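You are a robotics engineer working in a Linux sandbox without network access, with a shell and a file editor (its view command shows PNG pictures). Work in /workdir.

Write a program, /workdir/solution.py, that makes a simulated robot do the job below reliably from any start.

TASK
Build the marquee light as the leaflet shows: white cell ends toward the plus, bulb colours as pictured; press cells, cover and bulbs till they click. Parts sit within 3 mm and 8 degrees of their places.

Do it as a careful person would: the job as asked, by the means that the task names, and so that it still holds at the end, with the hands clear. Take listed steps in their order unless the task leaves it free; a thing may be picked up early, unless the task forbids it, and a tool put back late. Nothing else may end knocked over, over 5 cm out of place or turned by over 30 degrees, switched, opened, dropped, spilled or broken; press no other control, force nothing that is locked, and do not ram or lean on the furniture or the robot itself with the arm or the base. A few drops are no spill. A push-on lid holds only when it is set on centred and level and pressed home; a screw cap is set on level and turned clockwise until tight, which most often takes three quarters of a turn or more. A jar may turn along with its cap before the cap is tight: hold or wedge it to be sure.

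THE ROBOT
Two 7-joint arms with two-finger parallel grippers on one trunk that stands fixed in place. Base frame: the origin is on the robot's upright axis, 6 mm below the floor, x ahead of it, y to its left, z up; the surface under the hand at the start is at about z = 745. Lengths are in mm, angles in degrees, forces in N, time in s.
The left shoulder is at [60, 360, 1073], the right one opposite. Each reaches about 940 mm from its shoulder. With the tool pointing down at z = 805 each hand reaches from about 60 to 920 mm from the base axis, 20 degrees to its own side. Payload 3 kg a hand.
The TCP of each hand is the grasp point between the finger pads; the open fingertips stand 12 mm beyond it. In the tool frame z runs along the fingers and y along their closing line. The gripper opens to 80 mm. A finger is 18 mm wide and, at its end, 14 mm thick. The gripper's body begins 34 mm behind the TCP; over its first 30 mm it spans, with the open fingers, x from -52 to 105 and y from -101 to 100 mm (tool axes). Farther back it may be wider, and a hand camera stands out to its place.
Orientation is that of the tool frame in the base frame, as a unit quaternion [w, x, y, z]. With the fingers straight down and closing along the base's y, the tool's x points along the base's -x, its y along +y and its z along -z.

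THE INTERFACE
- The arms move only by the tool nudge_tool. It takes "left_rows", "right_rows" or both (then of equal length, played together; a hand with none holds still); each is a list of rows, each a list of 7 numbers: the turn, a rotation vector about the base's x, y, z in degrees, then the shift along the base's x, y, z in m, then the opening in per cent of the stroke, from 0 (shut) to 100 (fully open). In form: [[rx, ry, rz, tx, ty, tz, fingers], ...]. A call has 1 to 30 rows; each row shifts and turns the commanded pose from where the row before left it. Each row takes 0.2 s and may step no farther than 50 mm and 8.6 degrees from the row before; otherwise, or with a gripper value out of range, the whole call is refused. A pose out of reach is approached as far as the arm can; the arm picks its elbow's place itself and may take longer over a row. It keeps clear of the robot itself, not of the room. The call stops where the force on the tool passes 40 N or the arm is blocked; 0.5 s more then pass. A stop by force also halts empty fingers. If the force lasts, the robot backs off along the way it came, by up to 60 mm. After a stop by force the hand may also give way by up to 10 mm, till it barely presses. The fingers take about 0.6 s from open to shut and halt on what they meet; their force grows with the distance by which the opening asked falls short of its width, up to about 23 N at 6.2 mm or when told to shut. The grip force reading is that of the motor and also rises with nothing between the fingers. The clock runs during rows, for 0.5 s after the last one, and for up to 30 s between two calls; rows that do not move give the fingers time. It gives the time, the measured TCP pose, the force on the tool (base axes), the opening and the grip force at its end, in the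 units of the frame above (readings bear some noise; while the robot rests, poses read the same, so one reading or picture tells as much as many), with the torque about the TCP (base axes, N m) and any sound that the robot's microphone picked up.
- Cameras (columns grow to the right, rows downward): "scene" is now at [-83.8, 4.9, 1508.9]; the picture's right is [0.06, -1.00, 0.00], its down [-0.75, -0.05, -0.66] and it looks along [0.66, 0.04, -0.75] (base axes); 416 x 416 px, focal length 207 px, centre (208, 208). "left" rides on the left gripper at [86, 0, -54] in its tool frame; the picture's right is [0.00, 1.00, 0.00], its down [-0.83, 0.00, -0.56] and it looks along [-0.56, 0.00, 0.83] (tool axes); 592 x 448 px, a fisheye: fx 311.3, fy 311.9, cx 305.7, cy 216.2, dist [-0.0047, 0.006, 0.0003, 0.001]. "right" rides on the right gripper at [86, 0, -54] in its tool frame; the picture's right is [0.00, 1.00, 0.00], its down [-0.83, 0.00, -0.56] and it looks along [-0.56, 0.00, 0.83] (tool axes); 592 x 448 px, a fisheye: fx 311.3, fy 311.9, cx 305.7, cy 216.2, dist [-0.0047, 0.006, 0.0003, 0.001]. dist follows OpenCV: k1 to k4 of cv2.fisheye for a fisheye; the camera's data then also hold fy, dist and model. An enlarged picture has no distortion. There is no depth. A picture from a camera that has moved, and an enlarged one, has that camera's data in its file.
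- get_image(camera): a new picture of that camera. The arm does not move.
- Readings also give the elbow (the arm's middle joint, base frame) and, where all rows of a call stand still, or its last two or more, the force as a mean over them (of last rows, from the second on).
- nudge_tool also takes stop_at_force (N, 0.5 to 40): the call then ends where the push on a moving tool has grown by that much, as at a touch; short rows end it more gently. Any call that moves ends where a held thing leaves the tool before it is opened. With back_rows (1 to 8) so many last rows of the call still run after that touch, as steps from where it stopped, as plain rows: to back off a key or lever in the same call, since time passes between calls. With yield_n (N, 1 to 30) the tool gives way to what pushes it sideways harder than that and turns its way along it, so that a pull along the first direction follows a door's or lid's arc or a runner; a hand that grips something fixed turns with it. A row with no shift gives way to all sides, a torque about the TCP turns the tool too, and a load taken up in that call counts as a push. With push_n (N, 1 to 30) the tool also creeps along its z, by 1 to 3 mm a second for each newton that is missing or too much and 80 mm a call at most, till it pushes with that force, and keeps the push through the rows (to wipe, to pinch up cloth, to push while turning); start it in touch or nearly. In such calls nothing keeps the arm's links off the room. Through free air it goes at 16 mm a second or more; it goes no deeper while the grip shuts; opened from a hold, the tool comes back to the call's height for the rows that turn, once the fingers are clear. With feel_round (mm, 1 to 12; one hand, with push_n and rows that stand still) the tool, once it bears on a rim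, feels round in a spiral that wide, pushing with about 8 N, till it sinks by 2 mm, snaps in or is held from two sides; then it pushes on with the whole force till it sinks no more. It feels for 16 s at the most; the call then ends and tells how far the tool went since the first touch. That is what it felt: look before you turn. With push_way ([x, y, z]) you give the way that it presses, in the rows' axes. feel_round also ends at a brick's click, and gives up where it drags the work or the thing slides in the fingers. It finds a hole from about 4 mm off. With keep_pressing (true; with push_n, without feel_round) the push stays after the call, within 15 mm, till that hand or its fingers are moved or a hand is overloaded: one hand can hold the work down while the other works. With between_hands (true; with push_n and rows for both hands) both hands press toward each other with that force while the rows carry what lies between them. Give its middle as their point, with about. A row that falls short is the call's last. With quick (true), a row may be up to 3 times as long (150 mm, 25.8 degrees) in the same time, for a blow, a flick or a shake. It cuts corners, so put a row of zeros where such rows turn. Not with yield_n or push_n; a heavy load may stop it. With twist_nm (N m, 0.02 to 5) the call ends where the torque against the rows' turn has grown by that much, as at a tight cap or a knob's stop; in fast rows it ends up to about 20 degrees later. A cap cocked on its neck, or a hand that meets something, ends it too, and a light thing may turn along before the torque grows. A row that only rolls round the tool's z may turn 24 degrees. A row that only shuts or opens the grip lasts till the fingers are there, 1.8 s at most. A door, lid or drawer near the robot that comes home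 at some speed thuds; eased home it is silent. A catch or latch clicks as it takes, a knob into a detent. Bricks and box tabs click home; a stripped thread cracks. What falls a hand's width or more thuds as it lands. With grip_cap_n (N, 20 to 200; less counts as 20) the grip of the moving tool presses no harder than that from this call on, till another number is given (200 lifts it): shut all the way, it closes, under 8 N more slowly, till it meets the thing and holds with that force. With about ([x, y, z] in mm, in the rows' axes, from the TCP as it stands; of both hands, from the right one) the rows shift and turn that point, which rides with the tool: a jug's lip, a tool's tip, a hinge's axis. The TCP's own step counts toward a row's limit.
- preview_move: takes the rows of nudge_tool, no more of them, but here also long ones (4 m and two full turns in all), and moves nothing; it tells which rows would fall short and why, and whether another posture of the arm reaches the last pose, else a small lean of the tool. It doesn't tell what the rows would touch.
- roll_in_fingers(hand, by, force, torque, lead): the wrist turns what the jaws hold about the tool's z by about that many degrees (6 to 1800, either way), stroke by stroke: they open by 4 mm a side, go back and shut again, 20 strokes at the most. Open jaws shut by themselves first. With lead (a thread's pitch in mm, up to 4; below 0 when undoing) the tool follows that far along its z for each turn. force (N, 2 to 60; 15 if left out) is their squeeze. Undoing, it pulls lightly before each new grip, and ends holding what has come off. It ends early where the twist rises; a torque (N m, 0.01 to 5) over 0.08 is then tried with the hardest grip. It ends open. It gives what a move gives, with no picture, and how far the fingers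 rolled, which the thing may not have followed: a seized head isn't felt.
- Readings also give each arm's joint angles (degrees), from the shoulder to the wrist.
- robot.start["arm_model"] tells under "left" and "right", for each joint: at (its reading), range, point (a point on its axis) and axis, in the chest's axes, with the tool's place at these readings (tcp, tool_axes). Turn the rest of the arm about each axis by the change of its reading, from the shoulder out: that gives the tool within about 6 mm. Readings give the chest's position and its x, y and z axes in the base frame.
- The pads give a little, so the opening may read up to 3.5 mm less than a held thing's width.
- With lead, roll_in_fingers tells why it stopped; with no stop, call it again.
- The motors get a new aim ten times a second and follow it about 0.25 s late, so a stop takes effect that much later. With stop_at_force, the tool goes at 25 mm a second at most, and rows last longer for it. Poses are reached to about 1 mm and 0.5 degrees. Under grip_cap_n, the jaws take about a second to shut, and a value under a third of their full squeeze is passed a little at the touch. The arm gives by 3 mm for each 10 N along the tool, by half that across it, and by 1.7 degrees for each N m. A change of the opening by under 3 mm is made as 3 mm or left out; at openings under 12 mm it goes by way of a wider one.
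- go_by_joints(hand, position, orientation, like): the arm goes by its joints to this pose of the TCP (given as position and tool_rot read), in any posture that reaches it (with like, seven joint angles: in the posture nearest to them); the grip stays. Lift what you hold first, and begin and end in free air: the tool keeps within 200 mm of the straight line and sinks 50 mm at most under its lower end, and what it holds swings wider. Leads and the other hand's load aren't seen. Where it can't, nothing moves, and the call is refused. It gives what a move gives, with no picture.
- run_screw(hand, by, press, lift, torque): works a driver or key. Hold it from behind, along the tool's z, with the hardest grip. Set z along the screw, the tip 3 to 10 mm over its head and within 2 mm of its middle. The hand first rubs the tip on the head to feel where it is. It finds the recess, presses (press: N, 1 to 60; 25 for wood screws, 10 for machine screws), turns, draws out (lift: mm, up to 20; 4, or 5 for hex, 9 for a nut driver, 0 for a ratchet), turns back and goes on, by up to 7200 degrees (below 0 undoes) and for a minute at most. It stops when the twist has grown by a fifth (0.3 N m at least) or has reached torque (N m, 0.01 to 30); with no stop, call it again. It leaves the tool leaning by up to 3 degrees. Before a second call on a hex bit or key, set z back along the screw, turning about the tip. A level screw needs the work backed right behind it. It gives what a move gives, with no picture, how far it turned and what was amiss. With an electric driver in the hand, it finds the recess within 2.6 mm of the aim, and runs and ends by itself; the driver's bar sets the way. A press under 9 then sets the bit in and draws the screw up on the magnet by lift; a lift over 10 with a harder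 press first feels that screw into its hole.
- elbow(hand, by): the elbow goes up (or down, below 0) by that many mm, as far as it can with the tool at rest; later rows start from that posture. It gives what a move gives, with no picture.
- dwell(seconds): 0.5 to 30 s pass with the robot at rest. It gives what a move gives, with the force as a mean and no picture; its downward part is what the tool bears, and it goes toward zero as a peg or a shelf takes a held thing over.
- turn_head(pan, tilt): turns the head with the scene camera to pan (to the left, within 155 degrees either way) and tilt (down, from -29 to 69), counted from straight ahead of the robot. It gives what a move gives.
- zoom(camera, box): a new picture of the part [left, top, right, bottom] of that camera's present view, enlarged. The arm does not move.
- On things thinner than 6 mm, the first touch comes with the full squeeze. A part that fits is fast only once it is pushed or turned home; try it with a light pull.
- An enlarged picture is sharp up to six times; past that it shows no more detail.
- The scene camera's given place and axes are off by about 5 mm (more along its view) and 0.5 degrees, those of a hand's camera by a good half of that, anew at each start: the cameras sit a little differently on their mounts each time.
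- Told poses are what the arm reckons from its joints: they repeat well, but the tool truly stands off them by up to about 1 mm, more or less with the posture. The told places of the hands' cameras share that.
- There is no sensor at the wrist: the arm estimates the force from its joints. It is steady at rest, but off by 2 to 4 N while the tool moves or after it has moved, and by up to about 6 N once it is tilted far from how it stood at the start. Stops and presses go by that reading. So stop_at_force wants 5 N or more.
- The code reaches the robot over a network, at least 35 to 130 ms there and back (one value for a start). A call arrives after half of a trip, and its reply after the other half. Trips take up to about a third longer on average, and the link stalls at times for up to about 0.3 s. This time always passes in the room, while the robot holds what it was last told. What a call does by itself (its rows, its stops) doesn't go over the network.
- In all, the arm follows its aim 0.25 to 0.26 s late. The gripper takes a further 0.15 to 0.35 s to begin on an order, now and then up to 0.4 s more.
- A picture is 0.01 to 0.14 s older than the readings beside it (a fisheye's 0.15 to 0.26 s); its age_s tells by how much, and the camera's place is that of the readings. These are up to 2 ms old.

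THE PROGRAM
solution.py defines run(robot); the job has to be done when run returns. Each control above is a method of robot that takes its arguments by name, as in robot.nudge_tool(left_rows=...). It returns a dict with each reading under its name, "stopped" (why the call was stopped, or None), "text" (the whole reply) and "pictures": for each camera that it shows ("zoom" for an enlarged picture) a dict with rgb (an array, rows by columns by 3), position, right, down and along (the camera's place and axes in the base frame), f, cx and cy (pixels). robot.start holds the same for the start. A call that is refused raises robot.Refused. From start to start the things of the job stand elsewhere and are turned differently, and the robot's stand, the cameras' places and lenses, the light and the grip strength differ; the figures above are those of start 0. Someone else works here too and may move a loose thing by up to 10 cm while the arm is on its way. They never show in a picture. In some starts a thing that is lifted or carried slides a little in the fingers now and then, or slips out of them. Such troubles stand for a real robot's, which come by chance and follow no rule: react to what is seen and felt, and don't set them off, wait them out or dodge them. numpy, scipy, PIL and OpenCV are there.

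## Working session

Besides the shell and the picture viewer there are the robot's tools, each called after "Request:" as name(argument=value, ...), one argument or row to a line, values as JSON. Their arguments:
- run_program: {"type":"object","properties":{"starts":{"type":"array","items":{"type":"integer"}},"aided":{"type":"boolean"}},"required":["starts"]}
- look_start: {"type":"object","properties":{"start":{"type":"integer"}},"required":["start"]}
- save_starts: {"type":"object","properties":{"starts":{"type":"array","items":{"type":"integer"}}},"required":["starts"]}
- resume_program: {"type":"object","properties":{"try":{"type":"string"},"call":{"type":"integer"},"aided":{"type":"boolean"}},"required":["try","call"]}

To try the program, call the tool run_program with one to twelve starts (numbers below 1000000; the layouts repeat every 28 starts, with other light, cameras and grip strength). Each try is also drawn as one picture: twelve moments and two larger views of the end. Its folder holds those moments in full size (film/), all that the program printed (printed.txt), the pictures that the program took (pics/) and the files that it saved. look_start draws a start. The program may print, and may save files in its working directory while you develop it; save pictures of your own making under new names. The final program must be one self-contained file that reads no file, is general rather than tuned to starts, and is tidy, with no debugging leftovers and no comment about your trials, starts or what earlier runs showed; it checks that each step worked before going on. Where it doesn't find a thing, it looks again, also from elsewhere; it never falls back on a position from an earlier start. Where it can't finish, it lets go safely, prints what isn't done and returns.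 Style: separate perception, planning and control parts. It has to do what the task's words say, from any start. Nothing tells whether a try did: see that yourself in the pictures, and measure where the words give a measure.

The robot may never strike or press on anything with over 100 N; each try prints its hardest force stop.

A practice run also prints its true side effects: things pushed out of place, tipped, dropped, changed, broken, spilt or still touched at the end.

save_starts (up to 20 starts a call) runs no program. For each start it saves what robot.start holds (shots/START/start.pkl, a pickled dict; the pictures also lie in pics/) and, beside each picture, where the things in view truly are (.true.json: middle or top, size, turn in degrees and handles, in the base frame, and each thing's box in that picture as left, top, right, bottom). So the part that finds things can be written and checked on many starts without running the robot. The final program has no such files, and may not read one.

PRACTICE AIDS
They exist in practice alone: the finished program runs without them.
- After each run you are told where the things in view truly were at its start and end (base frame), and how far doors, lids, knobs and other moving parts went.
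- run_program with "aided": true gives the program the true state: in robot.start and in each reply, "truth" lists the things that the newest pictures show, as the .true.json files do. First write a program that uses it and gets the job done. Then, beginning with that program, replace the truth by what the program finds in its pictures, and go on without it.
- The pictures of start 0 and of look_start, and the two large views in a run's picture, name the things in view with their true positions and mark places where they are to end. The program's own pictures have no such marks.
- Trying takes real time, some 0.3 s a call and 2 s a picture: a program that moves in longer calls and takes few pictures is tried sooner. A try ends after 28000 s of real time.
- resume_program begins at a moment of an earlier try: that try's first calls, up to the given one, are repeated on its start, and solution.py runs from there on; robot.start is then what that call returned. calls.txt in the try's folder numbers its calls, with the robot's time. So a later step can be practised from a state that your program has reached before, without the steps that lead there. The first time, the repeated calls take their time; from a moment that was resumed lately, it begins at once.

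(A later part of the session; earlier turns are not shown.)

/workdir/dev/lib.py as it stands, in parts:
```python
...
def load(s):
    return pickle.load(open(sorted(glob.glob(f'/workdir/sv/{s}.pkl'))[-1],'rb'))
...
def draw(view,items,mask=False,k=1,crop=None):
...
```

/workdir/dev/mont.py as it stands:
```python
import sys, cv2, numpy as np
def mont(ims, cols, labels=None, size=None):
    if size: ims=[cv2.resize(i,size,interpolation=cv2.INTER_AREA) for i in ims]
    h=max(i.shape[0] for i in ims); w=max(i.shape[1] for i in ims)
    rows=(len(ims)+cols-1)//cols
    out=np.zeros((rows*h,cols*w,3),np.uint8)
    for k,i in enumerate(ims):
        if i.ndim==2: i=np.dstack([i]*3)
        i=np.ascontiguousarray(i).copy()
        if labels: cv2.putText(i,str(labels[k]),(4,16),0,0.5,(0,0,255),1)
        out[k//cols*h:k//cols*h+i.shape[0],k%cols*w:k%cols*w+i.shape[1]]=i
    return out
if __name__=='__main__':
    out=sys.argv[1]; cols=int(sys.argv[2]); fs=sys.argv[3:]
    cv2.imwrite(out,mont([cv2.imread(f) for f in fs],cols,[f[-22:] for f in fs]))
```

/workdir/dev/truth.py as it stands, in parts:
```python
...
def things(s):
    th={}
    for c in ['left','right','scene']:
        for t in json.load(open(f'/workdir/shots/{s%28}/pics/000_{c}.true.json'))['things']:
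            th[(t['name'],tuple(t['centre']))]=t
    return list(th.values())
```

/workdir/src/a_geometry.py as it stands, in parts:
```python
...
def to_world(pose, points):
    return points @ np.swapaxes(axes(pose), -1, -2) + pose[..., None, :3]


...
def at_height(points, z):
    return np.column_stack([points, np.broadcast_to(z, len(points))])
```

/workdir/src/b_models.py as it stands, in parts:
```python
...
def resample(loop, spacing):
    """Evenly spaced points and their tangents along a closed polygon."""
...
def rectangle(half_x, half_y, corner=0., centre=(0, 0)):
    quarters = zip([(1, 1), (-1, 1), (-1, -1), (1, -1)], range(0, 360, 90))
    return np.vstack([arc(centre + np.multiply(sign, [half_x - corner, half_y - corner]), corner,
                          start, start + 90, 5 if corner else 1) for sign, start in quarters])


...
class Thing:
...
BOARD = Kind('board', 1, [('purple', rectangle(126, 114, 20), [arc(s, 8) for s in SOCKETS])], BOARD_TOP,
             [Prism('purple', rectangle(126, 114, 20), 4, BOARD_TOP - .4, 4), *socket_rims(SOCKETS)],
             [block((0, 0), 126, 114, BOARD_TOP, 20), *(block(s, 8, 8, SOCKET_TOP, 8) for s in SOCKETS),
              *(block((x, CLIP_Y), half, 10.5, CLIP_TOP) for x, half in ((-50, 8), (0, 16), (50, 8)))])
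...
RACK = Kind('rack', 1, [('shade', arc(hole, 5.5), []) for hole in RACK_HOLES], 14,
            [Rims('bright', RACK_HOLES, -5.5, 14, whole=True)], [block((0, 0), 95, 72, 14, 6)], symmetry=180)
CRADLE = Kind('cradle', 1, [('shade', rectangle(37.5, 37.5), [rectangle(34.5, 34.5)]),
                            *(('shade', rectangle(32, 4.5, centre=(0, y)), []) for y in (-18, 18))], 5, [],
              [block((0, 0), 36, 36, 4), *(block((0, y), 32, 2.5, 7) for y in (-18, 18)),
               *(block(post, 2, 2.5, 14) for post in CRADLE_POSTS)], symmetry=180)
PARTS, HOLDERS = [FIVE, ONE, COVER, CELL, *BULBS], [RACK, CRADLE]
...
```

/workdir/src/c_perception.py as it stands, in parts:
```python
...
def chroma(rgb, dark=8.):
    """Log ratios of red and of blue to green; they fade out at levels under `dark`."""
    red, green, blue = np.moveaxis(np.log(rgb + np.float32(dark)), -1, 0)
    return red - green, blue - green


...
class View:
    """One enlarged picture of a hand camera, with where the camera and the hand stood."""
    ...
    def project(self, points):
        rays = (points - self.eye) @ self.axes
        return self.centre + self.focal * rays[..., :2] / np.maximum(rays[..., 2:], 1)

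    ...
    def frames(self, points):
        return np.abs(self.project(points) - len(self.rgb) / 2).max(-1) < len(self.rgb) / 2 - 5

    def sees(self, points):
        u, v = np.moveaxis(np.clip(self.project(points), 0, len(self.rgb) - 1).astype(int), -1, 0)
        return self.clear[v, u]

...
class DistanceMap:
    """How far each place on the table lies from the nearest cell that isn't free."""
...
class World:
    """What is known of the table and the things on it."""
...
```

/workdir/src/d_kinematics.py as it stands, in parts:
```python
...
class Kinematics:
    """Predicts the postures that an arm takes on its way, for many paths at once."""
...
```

Request:
run_program(
  starts=[29,31,33],
  aided=true,
)

```text
start 29: the program ran to its end; ended at 878 s after 513 calls; force stops 0; side effects: none; picture: runs/017_start29/film.png
truly, at the start (base frame, mm): marquee board middle [729.0, 44.0, 761.0], turned 75.0 degrees; gold numeral one middle [853.0, 403.0, 752.0], turned 68.0 degrees; gold numeral five middle [752.0, 267.0, 752.0], turned 87.0 degrees; pink globe bulb middle [870.0, -266.0, 755.0], turned 38.0 degrees; yellow globe bulb middle [460.0, -72.0, 755.0], turned -91.0 degrees; teal globe bulb middle [799.0, -304.0, 755.0], turned -36.0 degrees; pink globe bulb middle [683.0, -179.0, 767.0], turned -104.0 degrees; yellow globe bulb middle [423.0, -197.0, 755.0], turned -138.0 degrees; teal globe bulb middle [868.0, -56.0, 755.0], turned 42.0 degrees; pink globe bulb middle [446.0, -139.0, 755.0], turned -46.0 degrees; yellow globe bulb middle [412.0, -261.0, 755.0], turned -98.0 degrees; teal globe bulb middle [652.0, -393.0, 755.0], turned -100.0 degrees; pink globe bulb middle [703.0, -353.0, 755.0], turned -177.0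 degrees; yellow globe bulb middle [826.0, -161.0, 755.0], turned 142.0 degrees; teal globe bulb middle [610.0, -348.0, 755.0], turned -56.0 degrees; light cell middle [544.0, -44.0, 753.0], turned -31.0 degrees
truly, at the end (base frame, mm): marquee board middle [729.0, 44.0, 761.0], turned 75.0 degrees; gold numeral one middle [853.0, 403.0, 752.0], turned 68.0 degrees; gold numeral five middle [752.0, 267.0, 752.0], turned 87.0 degrees; pink globe bulb middle [870.0, -266.0, 755.0], turned 38.0 degrees; yellow globe bulb middle [460.0, -72.0, 755.0], turned -91.0 degrees; teal globe bulb middle [799.0, -304.0, 755.0], turned -36.0 degrees; pink globe bulb middle [683.0, -179.0, 767.0], turned -104.0 degrees; yellow globe bulb middle [423.0, -197.0, 755.0], turned -138.0 degrees; teal globe bulb middle [868.0, -56.0, 755.0], turned 42.0 degrees; pink globe bulb middle [445.0, -140.0, 755.0], turned -78.0 degrees; yellow globe bulb middle [412.0, -261.0, 755.0], turned -98.0 degrees; teal globe bulb middle [652.0, -393.0, 755.0], turned -100.0 degrees; pink globe bulb middle [703.0, -353.0, 755.0], turned -177.0 degrees; yellow globe bulb middle [826.0, -161.0, 755.0], turned 142.0 degrees; teal globe bulb middle [610.0, -348.0, 755.0], turned -56.0 degrees; light cell middle [469.0, -264.0, 753.0], turned 80.0 degrees

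start 31: the program ran to its end; ended at 1017 s after 592 calls; force stops 0; side effects: none; picture: runs/017_start31/film.png
truly, at the start (base frame, mm): marquee board middle [597.0, 289.0, 755.0], turned -86.0 degrees; gold numeral one middle [641.0, 756.0, 746.0], turned -121.0 degrees; gold numeral five middle [638.0, 542.0, 746.0], turned 64.0 degrees; pink globe bulb middle [494.0, -24.0, 750.0], turned 172.0 degrees; yellow globe bulb middle [828.0, 24.0, 750.0], turned -3.0 degrees; teal globe bulb middle [711.0, -138.0, 750.0], turned 16.0 degrees; pink globe bulb middle [549.0, -156.0, 749.0], turned 105.0 degrees; yellow globe bulb middle [445.0, -65.0, 749.0], turned -63.0 degrees; teal globe bulb middle [762.0, 130.0, 750.0], turned 18.0 degrees; pink globe bulb middle [422.0, 52.0, 750.0], turned -41.0 degrees; yellow globe bulb middle [770.0, 80.0, 749.0], turned 126.0 degrees; teal globe bulb middle [686.0, -217.0, 750.0], turned -12.0 degrees; pink globe bulb middle [512.0, -89.0, 750.0], turned -43.0 degrees; yellow globe bulb middle [567.0, -66.0, 750.0], turned -54.0 degrees; teal globe bulb middle [770.0, 224.0, 750.0], turned 146.0 degrees; light cell middle [633.0, -135.0, 747.0], turned -179.0 degrees
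truly, at the end (base frame, mm): marquee board middle [597.0, 289.0, 755.0], turned -87.0 degrees; gold numeral one middle [613.0, 373.0, 762.0], turned -87.0 degrees; gold numeral five middle [620.0, 242.0, 762.0], turned -87.0 degrees; pink globe bulb middle [452.0, 156.0, 749.0], turned 117.0 degrees; yellow globe bulb middle [828.0, 24.0, 750.0], turned -3.0 degrees; teal globe bulb middle [711.0, -138.0, 750.0], turned 16.0 degrees; pink globe bulb middle [678.0, 366.0, 776.0], turned 127.0 degrees; yellow globe bulb middle [445.0, -65.0, 749.0], turned -63.0 degrees; teal globe bulb middle [762.0, 130.0, 750.0], turned 18.0 degrees; pink globe bulb middle [599.0, 204.0, 776.0], turned -97.0 degrees; yellow globe bulb middle [770.0, 80.0, 749.0], turned 126.0 degrees; teal globe bulb middle [686.0, -217.0, 750.0], turned -12.0 degrees; pink globe bulb middle [549.0, 359.0, 776.0], turned -116.0 degrees; yellow globe bulb middle [567.0, -66.0, 750.0], turned -54.0 degrees; teal globe bulb middle [770.0, 224.0, 750.0], turned 146.0 degrees; light cell middle [505.0, 313.0, 763.0], turned -86.0 degrees

start 33: the program ran to its end; ended at 866 s after 457 calls; force stops 0; side effects: none; picture: runs/017_start33/film.png
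truly, at the start (base frame, mm): marquee board middle [559.0, 341.0, 752.0], turned -152.0 degrees; gold numeral one middle [514.0, 713.0, 743.0], turned 165.0 degrees; gold numeral five middle [697.0, 677.0, 743.0], turned -148.0 degrees; pink globe bulb middle [848.0, 204.0, 746.0], turned -16.0 degrees; yellow globe bulb middle [791.0, 405.0, 746.0], turned 171.0 degrees; teal globe bulb middle [494.0, 114.0, 746.0], turned -172.0 degrees; pink globe bulb middle [723.0, 145.0, 758.0], turned -75.0 degrees; yellow globe bulb middle [734.0, -44.0, 746.0], turned 152.0 degrees; teal globe bulb middle [564.0, 48.0, 746.0], turned 113.0 degrees; pink globe bulb middle [789.0, -20.0, 746.0], turned -20.0 degrees; yellow globe bulb middle [613.0, -91.0, 746.0], turned -59.0 degrees; teal globe bulb middle [751.0, 312.0, 746.0], turned -165.0 degrees; pink globe bulb middle [825.0, 273.0, 746.0], turned -38.0 degrees; yellow globe bulb middle [627.0, 67.0, 746.0], turned -11.0 degrees; teal globe bulb middle [828.0, 340.0, 746.0], turned -165.0 degrees; light cell middle [612.0, -12.0, 744.0], turned -116.0 degrees
truly, at the end (base frame, mm): marquee board middle [559.0, 341.0, 752.0], turned -152.0 degrees; gold numeral one middle [540.0, 758.0, 743.0], turned 166.0 degrees; gold numeral five middle [697.0, 677.0, 743.0], turned -148.0 degrees; pink globe bulb middle [848.0, 204.0, 746.0], turned -16.0 degrees; yellow globe bulb middle [791.0, 405.0, 746.0], turned 171.0 degrees; teal globe bulb middle [494.0, 114.0, 746.0], turned -172.0 degrees; pink globe bulb middle [723.0, 145.0, 758.0], turned -75.0 degrees; yellow globe bulb middle [734.0, -44.0, 746.0], turned 152.0 degrees; teal globe bulb middle [564.0, 48.0, 746.0], turned 113.0 degrees; pink globe bulb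 middle [789.0, -20.0, 746.0], turned -20.0 degrees; yellow globe bulb middle [584.0, 732.0, 746.0], turned 48.0 degrees; teal globe bulb middle [751.0, 312.0, 746.0], turned -165.0 degrees; pink globe bulb middle [825.0, 273.0, 746.0], turned -38.0 degrees; yellow globe bulb middle [627.0, 67.0, 746.0], turned -11.0 degrees; teal globe bulb middle [828.0, 340.0, 746.0], turned -165.0 degrees; light cell middle [593.0, -61.0, 744.0], turned -136.0 degrees
```

```bash
cd /workdir/runs/; sed -e 's/-0\.0/0/g; s/\.0\b//g; s/^ *//' 017_start31/log.txt | cut -c1-130 | head -150
```

```text
CAL [-1.48, -0.97, -1.81, 0.03, 05, 0.07] [596.7 288.7 739.6 273.5 0 0]
CAL [-1.58, -2.02, 4.34, 0, 09, 0.08] [596.2 289.3 738.9 273.7 0 0]
SURVEY 64.4 {}
PLAN 0 77.4 cell [632.2 -135.3 746 181.2 0 0] left c=6 r=757 [0 0 0 0 0 5.5 1] -> [504.3 312.2 769.1 -86.3 0 0] [-28.9 -90.2]
hover v17 [0 0 0.2 0.3 0 0] 0.98
board v18 [0.8 0 0.9 -0.1] 0.84 z739.9
held v19 [0.6 0.1 -1.3] [-0.2 -0.7 0.2] 0.79 w 13
tool [505.1 311.7 768.7 -86.2 0.7 -0.2]
insert err [0.3 -0.2 -0.5] z 8.5 F [-0.2 0.4 -1] 13
insert err [0.2 -0.4 0.5] z 6.5 F [-0.7 0.6 0.9] 13
insert err [0.2 -0.3 0.9] z 6.4 F [-1.2 0.4 2] 12.9
press err [0.3 -0.2 1.8] z 5.8 F [-2.4 0.1 5.5] 13
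press err [0.6 0 2.5] z 4.7 F [-3.2 0.1 7.9] 13
press err [0.6 -0.1 4.8] z 4.7 F [-3.2 1.1 12.8] 13
press err [0.6 -0.3 4.2] z 2.9 F [-0.3 -0.5 7.7] 13
! 125.3 snap None [505.5 311.2 768.6] [-1.1 0.3 9.2] 12.9
press err [0.4 -0.5 4.2] z -0.1 F [-1.1 0.3 9.2] 12.9
press err [0.4 -0.5 0] z -0.1 F [2.1 1.7 -1.4] 12.9
board v20 [-1.2 0.5 -0.2 0] 0.97 z739.7
PLAN 1 139.2 cell [503.3 329.5 765.8 93.5 -1 0] left c=15.7 r=446 [-10 0 0 180 -24 5.5 0] -> [498.2 458.8 756.1 -160 -24 0] table
hover v22 [0.2 5 -0.6 0.8 4.7 0] 0.48
Trying again: the cell is not where it was
board v23 [0.3 0.1 0 0] 0.97 z739.7
PLAN 2 172.3 cell [465.4 -187.4 746 144.1 0 0] left c=3.4 r=681 [0 0 0 0 0 5.5 1] -> [508 255.3 769.9 -86.4 0 0] [28.9 -90.2]
hover v26 [0.2 0.7 0.2 0.3 0 0] 0.99
board v27 [0.4 0 -0.1 0] 0.89 z739.5
held v28 [0.7 0.1 -1] [-0.1 -0.9 0.1] 0.84 w 13
tool [508.3 254.5 768.8 -86.3 0.9 -0.1]
insert err [0.1 -0.5 0.1] z 9.1 F [-0.5 -0.8 -0.4] 13
insert err [0.3 -0.3 0.7] z 6.7 F [-0.4 -0.5 1.2] 13
insert err [0.4 -0.3 1] z 6.5 F [-0.7 -0.1 2.3] 13
press err [0.6 -0.4 1.8] z 5.9 F [-0.9 -0.3 4.3] 13
press err [0.6 -0.4 2.9] z 5.2 F [-1.7 0.1 6.1] 13
press err [0.8 -0.3 3.3] z 3.7 F [-2.4 0.3 5.5] 13
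! 217.9 snap None [508.9 254.2 769.1] [-2 0.1 5.3] 13
press err [0.6 -0.3 2.6] z 0.3 F [-2 0.1 5.3] 13
press err [0.6 -0.3 0] z 0.3 F [-0.3 -0.3 0.1] 13
board v29 [-0.8 0 0.5 -0.1] 0.96 z740
PLAN 3 232.9 cover [446.9 162.3 739.3 104.2 0 0] left c=2.2 r=434 [0 0 10 180 0 5.5 1] -> [505.7 284.3 773.2 93.5 0 0] [0 -90.2]
hover v31 [0.9 -0.2 0 0 0 0] 0.96
board v32 [0.5 -0.3 0.1 0] 0.73 z740.1
held v33 [0.6 0.2 -0.9] [0.4 0.3 0.3] 0.99 w 28.3
Trying again: the cover sits too far askew in the fingers
board v34 [-0.2 0.3 0 0] 0.98 z740.1
PLAN 4 279.5 cover [508.3 462.8 739.3 -0.1 0 0] left c=1.9 r=460 [0 0 10 180 0 5.5 1] -> [506.1 284.3 773.3 -86.5 0 0] [0 -90.2]
hover v36 [0.5 -0.4 0.2 0 0 0] 0.97
board v37 [-0.1 0.6 -0.4 -0.1] 0.65 z739.7
held v38 [0.3 0 -0.4] [-0.1 0.1 -0.2] 0.86 w 28.3
tool [506 284.8 772.5 -86.5 0.1 -0.2]
insert err [0.6 -0.2 1.6] z 10.6 F [-1.2 0.4 2.6] 28.3
board v39 [0.9 -0.6 0.1 0.1] 0.76 z739.9
held v40 [0 0.3 -0.2] [0 0.1 -0.1] 0.87 w 28.3
tool [506.7 284.1 772.5 -86.5 0.2 -0.3]
insert err [0.4 0.3 -0.3] z 8.7 F [-1.1 0.7 -0.8] 28.3
insert err [0.5 0.1 -0.3] z 5.7 F [-0.9 0.3 0.6] 28.3
insert err [0.2 0.3 -0.6] z 1.9 F [0.2 -0.1 -1.3] 28.3
press err [0.6 0.1 1.9] z 1.4 F [0.6 -0.6 3.2] 28.3
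press err [0.7 -0.2 3.6] z 1.4 F [0 0.6 9] 28.3
press err [0.8 -0.3 4.7] z 1.3 F [-0.7 1 11.4] 28.3
press err [0.8 -0.1 5.9] z 1.2 F [-0.6 -0.7 13.4] 28.3
! 320.1 snap None [507 284 772.6] [-4.2 1.3 13.9] 28.3
press err [0.4 -0.1 6.1] z 0.1 F [-4.2 1.3 13.9] 28.3
press err [0.3 -0.1 0] z 0.1 F [0.1 0 1.1] 28.3
board v41 [-0.9 -0.2 -0.1 0.1] 0.91 z739.7
PLAN 5 334.9 numeral five [653.3 525.8 739.7 64.3 0 0] left c=0 r=615 [30.4 30.4 7 135 0 5.5 1] -> [629.8 219.2 769.9 48.6 0 0] [4
hover v43 [0.6 -0.3 0.6 0.1 0 0] 0.74
Trying again: the fingers missed the numeral five
board v44 [-0.1 -0.1 0.3 0] 0.91 z740
PLAN 6 367.3 numeral five [653.5 526.6 739.8 64.3 0 0] left c=0 r=615 [30.4 30.4 7 -45 0 5.5 1] -> [629.8 219.2 770.2 -131.4 0 0] 
hover v46 [-0.2 -0.2 0.1 -0.1 0 0] 0.87
Trying again: the fingers missed the numeral five
board v47 [0.1 0.5 -0.4 0] 0.92 z739.6
PLAN 7 393.4 numeral five [651.6 528.1 739.8 63.7 0 0] left c=1.5 r=636 [41.5 11.1 7 -75 0 5.5 1] -> [611.4 207.3 769.8 -161.4 0 0
hover v49 [0.1 0.1 -0.1 0 0 0] 0.82
board v50 [0.1 -0.2 1.2 -0.1] 0.42 z740.8
held v51 [0.3 1.4 -1.8] [-0.5 0.4 0] 0.90 w 37
tool [611 208.5 769.5 -161 -0.1 0.3]
insert err [0.3 -0.4 -0.2] z 11.8 F [0.5 -1.1 -1.6] 37
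insert err [0.3 0.3 0.3] z 9.3 F [0.8 -2.7 -0.3] 37
insert err [0.1 -0.2 0] z 1 F [0.3 -0.5 -0.2] 37
board v52 [0 0.1 -1.2 0] 0.89 z739.6
check v52 numeral five 0.69 [0.3 0.6 0.6 0.1 0 0] True
PLAN 8 438.8 numeral one [633.7 746.3 739.4 239.1 0 0] left c=0 r=693 [0 4 7 90 0 5.5 1] -> [616.6 363.3 769.9 3.5 0 0] [-72 21]
hover v54 [-0.3 -0.2 -0.4 0 0 0] 0.92
board v55 [0.6 -0.4 0.8 0] 0.51 z740.4
held v56 [0.3 -0.1 3.3] [0.1 -0.7 -1.2] 0.87 w 35.1
tool [617.2 362.8 774.1 3.4 -1.2 0.8]
insert err [-0.3 -0.7 0.3] z 12.3 F [-1.8 0 0.4] 35.1
insert err [-0.3 -0.6 0.7] z 9.7 F [-0.8 0.1 0] 35.1
insert err [-0.3 -0.4 0.9] z 1.9 F [-0.3 0.3 -0.5] 35.1
board v57 [-0.8 0.2 -1.1 0.1] 0.89 z739.3
check v57 numeral five 0.68 [0.3 0.6 0.7 0.1 0 0] True
check v57 numeral one 0.71 [0.4 0.1 0.4 0.2 0 0] True
PLAN 9 481 pink bulb [415.9 57.1 750 320.1 16 0] right c=0 r=549 [0 0 0 180 50 2.5 1] -> [598.9 200.1 785.5 93.6 -24 0] [85 -2.6]
hover v59 [0.5 -0.5 0.1 -0.8 0 0] 1.00
board v60 [0.2 -0.6 0.9 -0.4] 0.49 z740.2
held v61 [0.6 0.5 0.4] [0.1 0.2 -0.2] 1.00 w 20.8
tool [599 199.9 787 93.1 -23.8 -0.2]
insert err [0.3 -0.1 0.1] z 10.1 F [2.2 -0.3 2.6] 20.8
insert err [0.1 0.1 -0.4] z 6.6 F [1.1 -0.2 1.6] 20.8
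insert err [0.1 0.3 0.2] z 1.7 F [0.7 0.8 1.2] 20.8
press err [0.6 0.2 1.7] z 1.2 F [0.4 0.7 3.7] 20.8
press err [0.5 -0.2 3.6] z 1.5 F [0.9 0.7 5.4] 20.8
press err [0.6 -0.1 4.4] z 1.5 F [-1.6 -0.4 7.5] 20.8
press err [0.7 -0.1 5.4] z 1.4 F [-2.7 -1.4 9.1] 20.8
press err [0.8 -0.2 6.4] z 1.2 F [-3.4 -2.1 10.9] 20.8
press err [0.7 -0.5 7.7] z 1.2 F [-1.8 -1.3 11.6] 20.8
press err [0.8 -0.5 8.7] z 1.1 F [-4.9 -3.6 13.9] 20.8
press err [0.8 -0.5 9.8] z 1 F [-6.5 -4.9 17.5] 20.8
press err [0.1 0.4 0.7] z 1.7 F [1.2 4.3 0.7] 20.8
board v62 [0.1 0.6 -0.4 0.3] 0.88 z739.8
check v62 pink bulb 0.96 [0.1 1.2 0.1 0.2 0 0] True
press err [0.3 0 2.3] z 19.2 F [-1.1 0.1 3.8] 0
press err [0.8 -0.2 4] z 19.6 F [-1.5 0.6 6.1] 0
press err [0.7 -0.4 4.7] z 19.5 F [-1.5 1.2 7.9] 0
press err [1.5 -0.2 5.7] z 19.2 F [-2.9 0.2 11.5] 0
press err [1.9 -0.3 7] z 19 F [-2.3 -0.2 13.2] 0
press err [2 -0.7 8.1] z 18.7 F [-2 0.5 14.9] 0
! 566.8 snap None [600.5 204.3 805.6] [-6.6 1.4 19.4] 0
press err [1.6 -0.4 9.5] z 18.6 F [-6.6 1.4 19.4] 0
press err [-0.2 0.2 -0.1] z 18.5 F [-1.7 -0.8 -0.3] 0
PRESS_HOME True
board v63 [-0.3 0.2 -0.2 0] 0.88 z739.6
PLAN 10 580.7 pink bulb [499.4 -24.5 750 172.3 16 0] left c=2.9 r=585 [0 0 0 180 40 2.5 1] -> [682.1 369.6 784.9 -152.5 -34 0] [-7
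hover v65 [0.8 0.3 0.1 -1 0 0] 1.00
board v66 [0 0 0 0] 0.21 z739.6
board v67 [-0.2 -0.3 0 0] 0.88 z739.6
Trying again: the board is no longer where it was
board v68 [0.8 0.5 0.2 0] 0.88 z739.8
PLAN 11 643.9 pink bulb [506.3 -84 750 317.6 16 0] right c=2.2 r=525 [0 0 0 180 45 2.5 1] -> [545.5 355.1 785.7 57.6 -29 0] [-72 -
hover v70 [-0.3 -0.7 0.1 -0.6 0 0] 1.00
board v71 [0 -1.4 -0.6 -0.5] 0.70 z739.2
held v72 [0.8 0.6 0.9] [0 0.1 -0.1] 1.00 w 20.6
tool [546.6 354 786.3 57.1 -28.9 -0.1]
insert err [0.4 0.6 1] z 11 F [-0.2 2.2 1.6] 20.6
insert err [-0.2 0 -1] z 6 F [0 3.3 -0.6] 20.6
insert err [-0.1 0.7 0.9] z 2.4 F [0.4 2.1 0.9] 20.6
press err [-0.1 0.7 1.8] z 2.1 F [-2.1 0.2 3.2] 20.6
press err [-0.1 0.3 3.1] z 2 F [-0.6 2 4.5] 20.6
press err [0.1 0.6 4.1] z 1.9 F [-1.2 -0.3 6] 20.6
press err [0.2 0.8 5.3] z 1.9 F [-2.4 -1.7 7.2] 20.6
press err [0.1 0.6 6.4] z 1.9 F [-3.7 -1.4 8.8] 20.6
press err [-0.1 0.5 7.4] z 1.9 F [-3.8 -3.5 10.6] 20.6
press err [-0.2 0.3 8.5] z 1.9 F [-4.1 -3.4 11.7] 20.6
press err [0.1 0.8 9.1] z 1.5 F [-4.7 -3.8 13.9] 20.6
press err [0.5 1 0.3] z 1.8 F [1.9 4.9 1.1] 20.6
board v73 [-0.9 0.8 -0.6 0.4] 0.88 z738.6
check v73 pink bulb 1.00 [0.7 0.7 0.1 0.1 0 0] True
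press err [0.8 0.6 2.3] z 20 F [-1.3 -1.4 5.6] 0
press err [0.6 0.2 3.5] z 19.9 F [-0.6 -1.1 8] 0
```

```bash
cd /workdir; cat > dev/lg.sh <<'E'
#!/bin/bash
# lg.sh run [level]
f=/workdir/runs/$1/log.txt
sed -e 's/-0\.0\b/0/g; s/\.0\b//g' $f | { case ${2:-1} in 0) grep -v "^    [^!]\|^PLAN\|snap None\|^CAL";; 1) grep -v "^      \|^    tool\|^CAL";; *) cat;; esac; } | sed 's/^ *//' | cut -c1-140
E
chmod +x dev/lg.sh; dev/lg.sh 017_start31 | tail -n 32 | head -28; echo; dev/lg.sh 017_start29 | grep -v "^Not"| head -70 ; echo; dev/lg.sh 017_start33 | grep -v "^Not" | head -50
```

```text
board v74 [0.3 0.5 0.7 0] 0.88 z739.4
PLAN 12 744.6 pink bulb [445.5 149.5 750 119.7 16 0] left c=0.5 r=441 [0 0 0 180 45 2.5 1] -> [682.2 366.4 785.2 171.5 -29 0] [-72 86]
hover v76 [1.1 -0.3 0.1 -0.7 0 0] 1.00
board v77 [0 0 0 0] 0.36 z739.4
board v78 [0.1 -1 0.8 0] 0.87 z740.1
Trying again: the board is no longer where it was
board v79 [-0.4 0.8 -0.5 0] 0.88 z739.6
PLAN 13 804.1 pink bulb [546.3 -161.9 750 69 16 0] left c=3.3 r=714 [0 0 0 180 40 2.5 1] -> [681.8 369.4 785 -152.5 -34 0] [-72 86]
hover v81 [0.4 -0.3 0 0.2 0 0] 1.00
board v82 [0 0 0 0] 0.24 z739.6
board v83 [0.1 0 -0.2 0.1] 0.87 z739.4
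Trying again: the board is no longer where it was
! 848.3 None  the force on the tool changed by as much as  [450.2 145.5 778.3] [-0.9 -0.8 0.4] 20.7
board v84 [0.4 -0.2 0.1 0] 0.88 z739.5
PLAN 14 861.4 pink bulb [466.8 220.9 750 130.4 16 0] left c=8.8 r=430 [0 0 0 45 -12 2.5 0] -> [539.2 462.7 755.1 -95 -12 0] table
hover v86 [-0.7 0.1 -0.1 -1.8 0 0] 0.85
PLAN 15 898.8 pink bulb [539 463 750 238.5 16 0] left c=0 r=492 [0 0 0 180 50 2.5 1] -> [682.1 366.2 785.7 171.5 -24 0] [-72 86]
hover v88 [0.5 0 0 -0.2 0 0] 1.00
board v89 [-0.9 -0.7 0.5 -0.1] 0.40 z740
held v90 [-0.4 0.2 -0.6] [0 -0.2 0.8] 0.80 w 20.2
! 939 snap None [682.2 365.5 785.8] [0.1 0.2 16] 20.4
board v91 [0.6 0.8 -0.6 0.1] 0.87 z739.4
PLAN 16 958 pink bulb [447.3 149.8 750 141.1 16 0] left c=0.2 r=443 [0 0 0 180 50 2.5 1] -> [687.1 281.9 785.5 -170.5 -24 0] [14 86]
hover v93 [0.7 0.3 0 -0.9 0 0] 1.00
board v94 [0 0 0 0] 0.32 z739.4
board v95 [-0.1 -0.2 0.2 0] 0.87 z739.6
Trying again: the board is no longer where it was
Stopping: dev setbacks

SURVEY 58.6 {}
PLAN 0 74 cell [544.1 -44.3 751.9 328.8 0 0] right c=58.4 r=578 [0 0 0 0 0 5.5 1] -> [475.9 -263.7 759 80 0 0] table
hover v17 [0.1 0.2 0.1 -0.1 0 0] 0.99
PLAN 1 113.8 cell [528.5 177.9 751.9 309.1 0 0] left c=59.2 r=503 [0 0 0 0 0 5.5 1] -> [490.9 -188.7 759 180 0 0] table
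hover v20 [-0.5 -0.7 0.1 -0.4 0 0] 0.99
PLAN 2 168.7 cell [491.5 -196.9 751.9 179.3 0 0] left c=56.6 r=704 [0 0 0 180 0 5.5 1] -> [490.9 -188.7 759 0 0 0] table
hover v23 [0.8 1.4 0.1 -0.2 0 0] 0.97
PLAN 3 196.6 cell [490.4 -189.5 751.9 179.6 0 0] left c=56.6 r=698 [0 0 0 180 0 5.5 1] -> [490.9 -188.7 759 0 0 0] table
hover v25 [0.1 1 0 -0.2 0 0] 0.98
PLAN 4 224.4 cell [490.6 -189.5 751.9 179.8 0 0] left c=56.6 r=698 [0 0 0 180 0 5.5 1] -> [490.9 -188.7 759 180 0 0] table
hover v27 [0.6 0.9 0.1 -0.1 0 0] 0.98
PLAN 5 258.9 cell [491.6 -190.3 751.8 -0.6 0 0] left c=56.6 r=699 [0 0 0 180 0 5.5 1] -> [490.9 -188.7 759 -180 0 0] table
hover v29 [-0.4 1.6 0 -0.3 0 0] 0.82
PLAN 6 289.9 cell [491.9 -190 751.8 -0.2 0 0] left c=56.7 r=699 [0 0 0 180 0 5.5 1] -> [490.9 -188.7 759 0 0 0] table
hover v31 [-0.2 1.2 0 -0.3 0 0] 0.81
PLAN 7 324.5 cell [490.6 -189.4 751.9 180.1 0 0] left c=56.6 r=698 [0 0 0 180 0 5.5 1] -> [490.9 -188.7 759 180 0 0] table
hover v33 [0 0.6 -0.1 -0.2 0 0] 0.98
PLAN 8 358.9 cell [489.6 -189.2 751.8 -0.5 0 0] left c=56.6 r=697 [0 0 0 180 0 5.5 1] -> [490.9 -188.7 759 0 0 0] table
hover v35 [-0.2 1 0 -0.2 0 0] 0.82
PLAN 9 394.1 cell [490.1 -189.7 751.9 179.5 0 0] left c=56.6 r=698 [0 0 0 180 0 5.5 1] -> [490.9 -188.7 759 0 0 0] table
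hover v37 [0 1.2 0 -0.1 0 0] 0.97
PLAN 10 421.6 cell [490.8 -189.5 751.9 179.6 0 0] left c=56.6 r=698 [0 0 0 180 0 5.5 1] -> [490.9 -188.7 759 0 0 0] table
hover v39 [0.5 0.9 0.1 -0.1 0 0] 0.98
PLAN 11 449.3 cell [491 -189.2 751.9 179.6 0 0] left c=56.7 r=698 [0 0 0 180 0 5.5 1] -> [490.9 -188.7 759 0 0 0] table
hover v41 [0.1 0.3 0 -0.1 0 0] 0.97
PLAN 12 476.6 cell [489.9 -189.8 751.9 179.5 0 0] left c=56.6 r=698 [0 0 0 180 0 5.5 1] -> [490.9 -188.7 759 0 0 0] table
hover v43 [0.1 1.4 0 -0.1 0 0] 0.98
PLAN 13 503.6 cell [490.8 -189.5 751.9 179.6 0 0] left c=56.7 r=698 [0 0 0 180 0 5.5 1] -> [490.9 -188.7 759 0 0 0] table
hover v45 [0.5 1.1 0 -0.1 0 0] 0.98
PLAN 14 531 cell [489.9 -189.4 751.9 179.7 0 0] left c=56.6 r=697 [0 0 0 180 0 5.5 1] -> [490.9 -188.7 759 180 0 0] table
hover v47 [0.6 1.2 0.1 -0.1 0 0] 0.98
PLAN 15 565.5 cell [490.6 -189.4 751.8 -0.5 0 0] left c=56.6 r=698 [0 0 0 180 0 5.5 1] -> [490.9 -188.7 759 0 0 0] table
hover v49 [-0.3 1.1 0 -0.2 0 0] 0.83
PLAN 16 599.9 cell [489.3 -188.5 751.8 179.7 0 0] left c=56.6 r=696 [0 0 0 180 0 5.5 1] -> [490.9 -188.7 759 0 0 0] table
hover v51 [1.7 0.4 0.1 -0.1 0 0] 0.98
PLAN 17 627.5 cell [489.4 -188.3 751.9 179.9 0 0] left c=56.6 r=696 [0 0 0 180 0 5.5 1] -> [490.9 -188.7 759 0 0 0] table
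hover v53 [1.5 -1.2 0 -0.1 0 0] 0.97
PLAN 18 655 cell [489.6 -188.8 751.9 179.9 0 0] left c=56.6 r=697 [0 0 0 180 0 5.5 1] -> [490.9 -188.7 759 0 0 0] table
hover v55 [0.4 0.9 0 -0.1 0 0] 0.97
PLAN 19 682.5 cell [490.2 -189.7 751.9 179.8 0 0] left c=56.6 r=698 [0 0 0 180 0 5.5 1] -> [490.9 -188.7 759 180 0 0] table
hover v57 [0.9 0.9 0.1 -0.1 0 0] 0.98
PLAN 20 716.6 cell [490.7 -189.9 751.8 -0.6 0 0] left c=56.6 r=698 [0 0 0 180 0 5.5 1] -> [490.9 -188.7 759 180 0 0] table
hover v59 [-0.2 2 0 -0.2 0 0] 0.80
PLAN 21 748.4 cell [490.5 -189.5 751.8 -0.2 0 0] left c=56.6 r=698 [0 0 0 180 0 5.5 1] -> [490.9 -188.7 759 180 0 0] table
hover v61 [-0.2 0.7 0 -0.2 0 0] 0.83
PLAN 22 779.7 cell [491.2 -189.1 751.8 -0.8 0 0] left c=56.6 r=698 [0 0 0 180 0 5.5 1] -> [490.9 -188.7 759 -180 0 0] table
hover v63 [0.3 1.4 0 -0.2 0 0] 0.82
PLAN 23 811.2 cell [491.3 -189.1 751.8 -0.3 0 0] left c=56.6 r=698 [0 0 0 180 0 5.5 1] -> [490.9 -188.7 759 0 0 0] table
hover v65 [0 0.8 0 -0.2 0 0] 0.82
PLAN 24 845.4 cell [490.8 -189 751.9 179.9 0 0] left c=56.7 r=698 [0 0 0 180 0 5.5 1] -> [490.9 -188.7 759 0 0 0] table
hover v67 [0.6 0.4 0.1 -0.1 0 0] 0.96
Stopping: the cell could not be fitted
END sim 878 real 614 cpu 45

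SURVEY 63.2 {}
PLAN 0 83.1 cell [849.2 145.5 742.9 312.7 0 0] None
PLAN 1 83.1 pink bulb [841.7 209.2 747 311.4 16 0] None
Trying again: there is no way to take the cell
board v17 [0.1 -0.3 0.5 0] 0.99 z736.4
PLAN 2 97 cell [612.3 -10.6 742.9 243.8 0 0] None
PLAN 3 97 cell [619.3 3.5 742.9 63.7 0 0] None
PLAN 4 97 teal bulb [562.4 44.2 746.9 111.8 16 0] None
Trying again: there is no way to take the cell
board v19 [0.2 0.1 -0.1 0] 0.99 z736.3
PLAN 5 111.1 cell [619.4 3.2 742.9 63.7 0 0] None
PLAN 6 111.1 cell [612.5 -10.9 742.9 243.9 0 0] None
PLAN 7 111.1 yellow bulb [621.9 70.4 746.9 349.1 16 0] None
PLAN 8 111.1 teal bulb [562.6 43.6 746.9 77.6 16 0] None
Trying again: there is no way to take the cell
board v21 [-0.3 -0.1 0 0] 0.99 z736.4
PLAN 9 131 cell [854.2 144.6 741.1 312 -1 0] None
PLAN 10 131 pink bulb [843.4 209.4 747 300.4 16 0] None
Trying again: there is no way to take the cell
board v24 [0.1 0.2 0 0] 0.99 z736.4
PLAN 11 142.8 cell [612.3 -11.5 742.9 243.7 0 0] None
PLAN 12 142.8 cell [619.5 3.1 742.9 63.7 0 0] None
PLAN 13 142.8 yellow bulb [610 -84.8 746.9 308.9 16 0] left c=65.9 r=713 [6 0 0 270 36 2.5 0] -> [583.3 732.3 752.9 -10 36 0] table
hover v26 [-0.1 0 0 -7.4 0 0] 1.00
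PLAN 14 195.7 cell [618.9 3.8 742.9 63.7 0 0] None
PLAN 15 195.7 cell [612 -10.3 742.9 243.9 0 0] None
PLAN 16 195.7 yellow bulb [621.4 70.9 746.9 349.5 16 0] None
PLAN 17 195.7 teal bulb [562.3 44.1 746.9 78.3 16 0] None
Trying again: there is no way to take the cell
board v28 [-0.4 0.1 0 0] 0.99 z736.4
PLAN 18 213.6 cell [612.7 -11.8 742.9 243.8 0 0] right c=66.9 r=655 [0 0 0 90 50 5.5 0] -> [582.9 -55.5 752.5 -50 50 0] table
hover v31 [-1.3 -0.2 0 -0.1 0 0] 0.97
! 246.3 None  the force on the tool changed by as much as  [584.3 -55.5 770.7] [-0.2 -1.3 0.5] 49
PLAN 19 256.2 cell [593.2 -60.8 742.9 224.1 0 0] None
PLAN 20 256.2 cover [548.6 -80.4 735.8 95.8 0 0] right c=67.4 r=551 [-30 0 10 0 0 5.5 0] -> [686 -64.3 753.1 120 0 0] table
hover v33 [-0.4 0.2 0.1 0.1 0 0] 1.00
PLAN 21 290.3 cell [605.7 -49.3 742.9 43.9 0 0] None
PLAN 22 290.3 cell [594.4 -60.2 743 224 0 0] None
PLAN 23 290.3 cover [672.9 -37.7 736.3 119.8 0 0] right c=63.5 r=692 [0 0 10 0 -12 5.5 1] -> [670.6 -37.5 754.7 120 -12 0] table
hover v35 [-2 -0.9 0.5 0 0 0] 0.97
PLAN 24 324.4 cell [604.4 -50.4 742.9 43.9 0 0] None
PLAN 25 324.4 cell [593 -61.3 742.9 224 0 0] None
PLAN 26 324.4 cover [670.9 -38.7 735.5 119.8 0 0] right c=63.5 r=690 [0 0 10 0 -12 5.5 1] -> [670.6 -37.5 754.7 120 -12 0] table
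hover v37 [-0.1 0.4 0.9 0.1 0 0] 1.00
PLAN 27 358.1 cell [604.8 -50.2 742.9 43.9 0 0] None
PLAN 28 358.1 cell [593.5 -61.2 743 224 0 0] None
PLAN 29 358.1 cover [671.5 -38.5 736 119.7 0 0] right c=63.5 r=691 [0 0 10 0 -12 5.5 1] -> [670.6 -37.5 754.7 120 -12 0] table
hover v39 [-1.4 3.2 0.8 0.2 0 0] 0.93
PLAN 30 392.4 cell [604.7 -50.5 743 43.9 0 0] None
PLAN 31 392.4 cell [593.3 -61.4 742.9 224 0 0] None
```

```bash
cd /workdir/dev; cat > rl.py <<'E'
from lib import *
KINDS={k.name:k for k in PARTS+[BOARD,RACK,CRADLE]}
class Run:
    def __init__(s,name):
        s.dir=sorted(glob.glob(f'/workdir/runs/*start{name}') if '_' not in str(name) else glob.glob(f'/workdir/runs/{name}'))[-1]; s.D=pickle.load(open(s.dir+'/data.pkl','rb')); s.arms=[Kinematics(s.D['start'],h) for h in('left','right')]
    def view(s,n):
        d=s.D['views'][n]; v=View({**d['pic'],'rgb':cv2.imdecode(d['pic']['rgb'],1)},d['tcp'],d['tool'],d['width'],d['mount']); v.n=n; return v
    def by(s,name): return [i for i,d in enumerate(s.D['views']) if d['by'][-1]==name]
    def world(s,snap=None):
        snap=snap or s.D['first']; T=[Thing(KINDS[n],p.copy(),seat,home,list(fl)) for n,p,seat,home,fl in snap['things']]; W=World(T[0].pose); W.things=T; W.board=T[0]; W.table=snap['table']; D=s.D.get('room')
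        if D: W.room=DistanceMap(D['room'],D['origin']); W.area=D['area']; W.leaflet=DistanceMap(D['leaflet'],D['origin']); W.lean=D['lean']
        return W
    def at(s,n): return s.world(s.D['views'][n]['world'])
    def plan(s,n): W=s.world(s.D['plans'][n][0]); return W,W.things[s.D['plans'][n][1]]
    def show(s,n,after=True,size=480,over=True):
        W=s.at(min(n+after,len(s.D['views'])-1)); return cv2.resize(draw(s.view(n),[(t.kind,t.pose) for t in W.things]*over),(size,size),interpolation=cv2.INTER_AREA)
def out(ims,cols=4,labels=None): cv2.imwrite('/workdir/v/a.png',mont(ims,cols,labels))
E
python3 -c "
from rl import *
r=Run(33); im=cv2.imread(r.dir+'/top.jpg'); m=(~r.D['room']['room']|~r.D['room']['leaflet']).T[::-1,::-1]; e=m&~ndimage.binary_erosion(m,iterations=2); im[e]=(0,0,255)
q=Run(31)
cv2.imwrite('../v/a.png',np.vstack([np.hstack([cv2.resize(im,(960,556))[-480:],r.show(18),r.show(19)]),np.hstack([q.show(21),q.show(43),q.show(66),q.show(94)])]))
"
```

```text
(no output)
```

View /workdir/v/a.png

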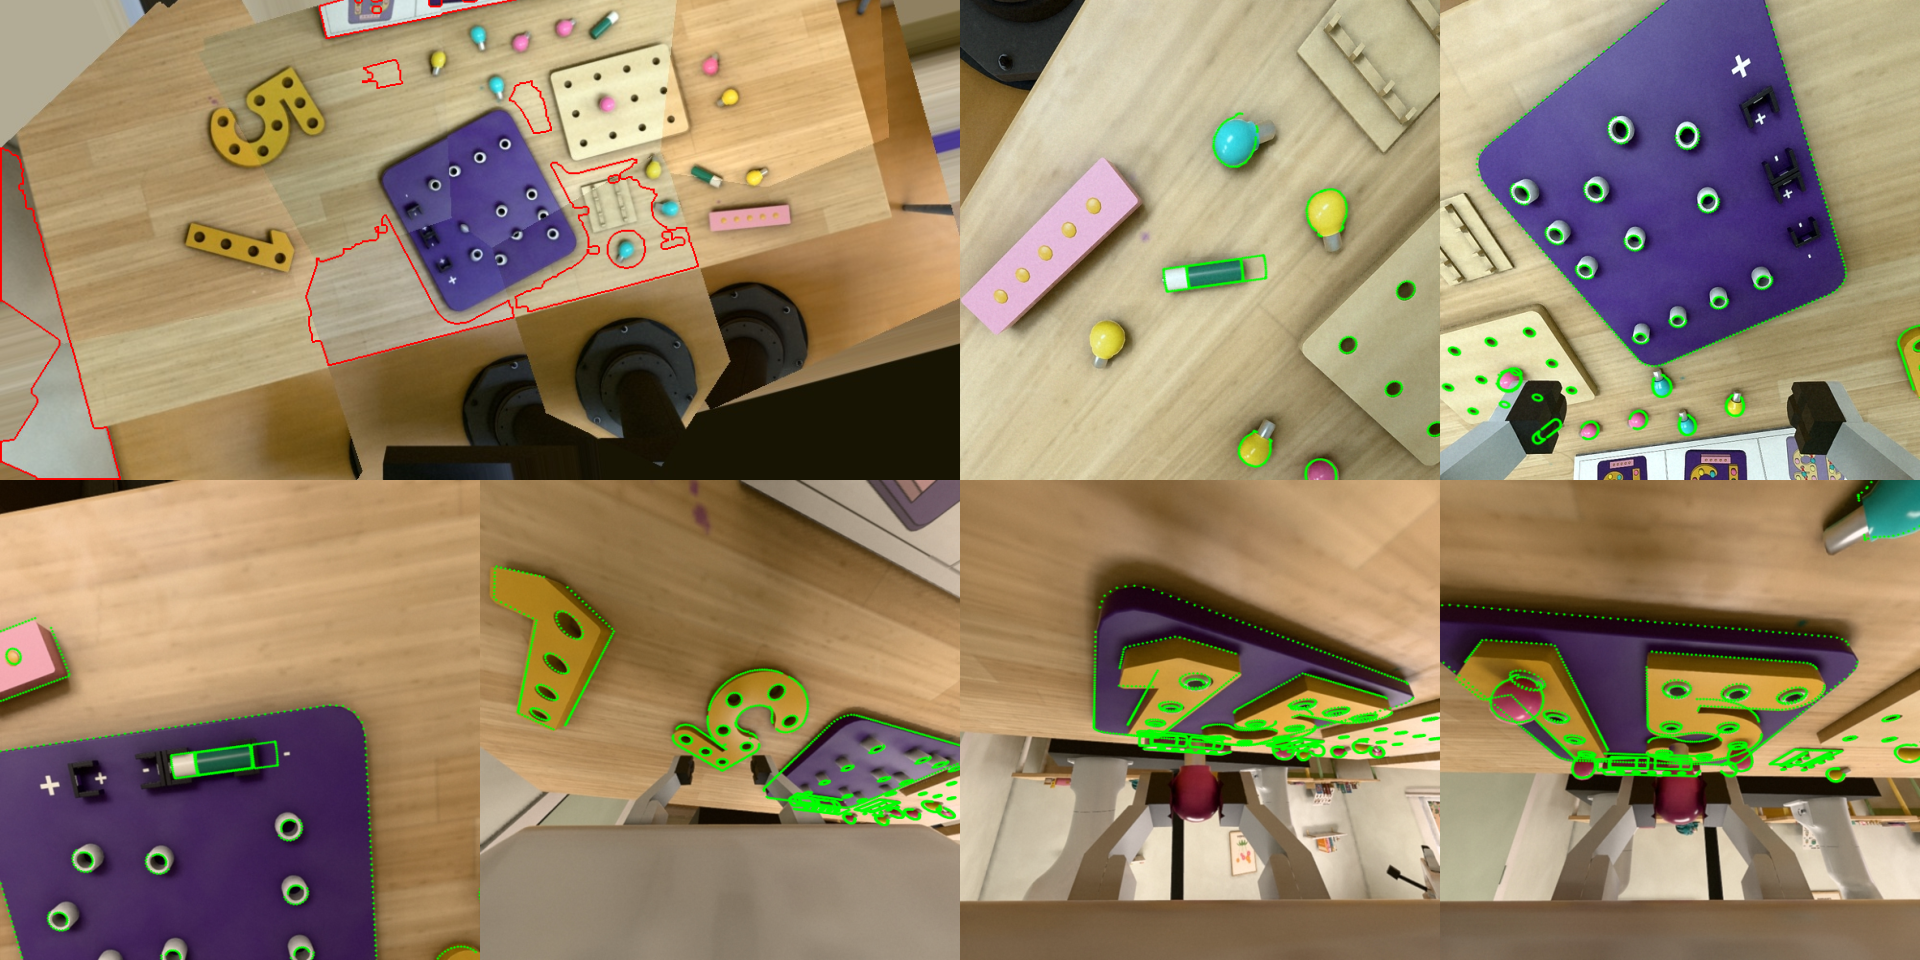

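```bash
cd /workdir/dev; cat > t14.py <<'E'
from rl import *
for s in (33,31,29,50):
    r=Run(s); W=r.world(); rows={}
    for n in range(min(40,len(r.D['views']))):
        d=r.D['views'][n]
        if d['by'][-1] not in('survey','look_at','calibrate'): continue
        v=r.view(n); side='L' if ((v.told_eye-v.tcp)@v.tool)[2]<-54.4 else 'R'
        def med(P):
            ok=v.frames(P)&v.sees(P)
            if ok.sum()<15: return np.full(3,np.nan)
            u=v.project(P[ok]).astype(int); c=np.median(v.rgb[u[:,1],u[:,0]],0); return np.r_[chroma(c),c[1]/100]
        rows.setdefault(side,[]).append(np.r_[med(to_world(W.board.pose,at_height(resample(rectangle(150,140),5)[0],0))),med(to_world(W.board.pose,at_height(resample(rectangle(115,108),5)[0],16)))])
    for k,x in rows.items(): print(s,k,np.nanmean(x,0),np.nanstd(x,0))
    if s==33: print(np.array(rows['L']).T[:,:14])
E
python3 t14.py
```

```text
33 R [ 0.17 -0.3   1.56  0.43  0.79  0.4 ] [0.01 0.   0.09 0.03 0.02 0.03]
33 L [ 0.06 -0.23  1.74  0.23  0.72  0.57] [0.01 0.01 0.12 0.04 0.06 0.08]
[[ 0.06  0.06  0.06  0.07  0.05  0.05   nan   nan  0.07  0.05   nan  0.07   nan  0.07]
 [-0.21 -0.24 -0.21 -0.24 -0.23 -0.22   nan   nan -0.24 -0.22   nan -0.23   nan -0.24]
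 [ 1.93  1.72  1.89  1.7   1.73  1.82   nan   nan  1.7   1.98   nan  1.55   nan  1.76]
 [ 0.2   0.19  0.2   0.24  0.25  0.13   nan   nan  0.25  0.22   nan  0.24   nan  0.23]
 [ 0.68  0.64  0.67  0.73  0.75  0.57   nan   nan  0.75  0.7    nan  0.75   nan  0.73]
 [ 0.67  0.6   0.65  0.54  0.56  0.72   nan   nan  0.54  0.64   nan  0.47   nan  0.55]]
31 R [ 0.22 -0.38  1.46  0.52  0.76  0.35] [0.01 0.03 0.16 0.01 0.03 0.03]
31 L [ 0.22 -0.36  1.51  0.46  0.69  0.43] [0.01 0.01 0.11 0.05 0.06 0.06]
29 R [ 0.19 -0.35  1.52  0.47  0.77  0.41] [0.01 0.03 0.17 0.05 0.05 0.09]
29 L [ 0.23 -0.36  1.32  0.52  0.78  0.34] [0.01 0.01 0.11 0.04 0.06 0.06]
50 L [ 0.19 -0.31  1.42  0.43  0.78  0.4 ] [0.01 0.03 0.18 0.07 0.08 0.09]
50 R [ 0.17 -0.29  1.45  0.4   0.8   0.42] [0.01 0.02 0.13 0.03 0.04 0.05]
```

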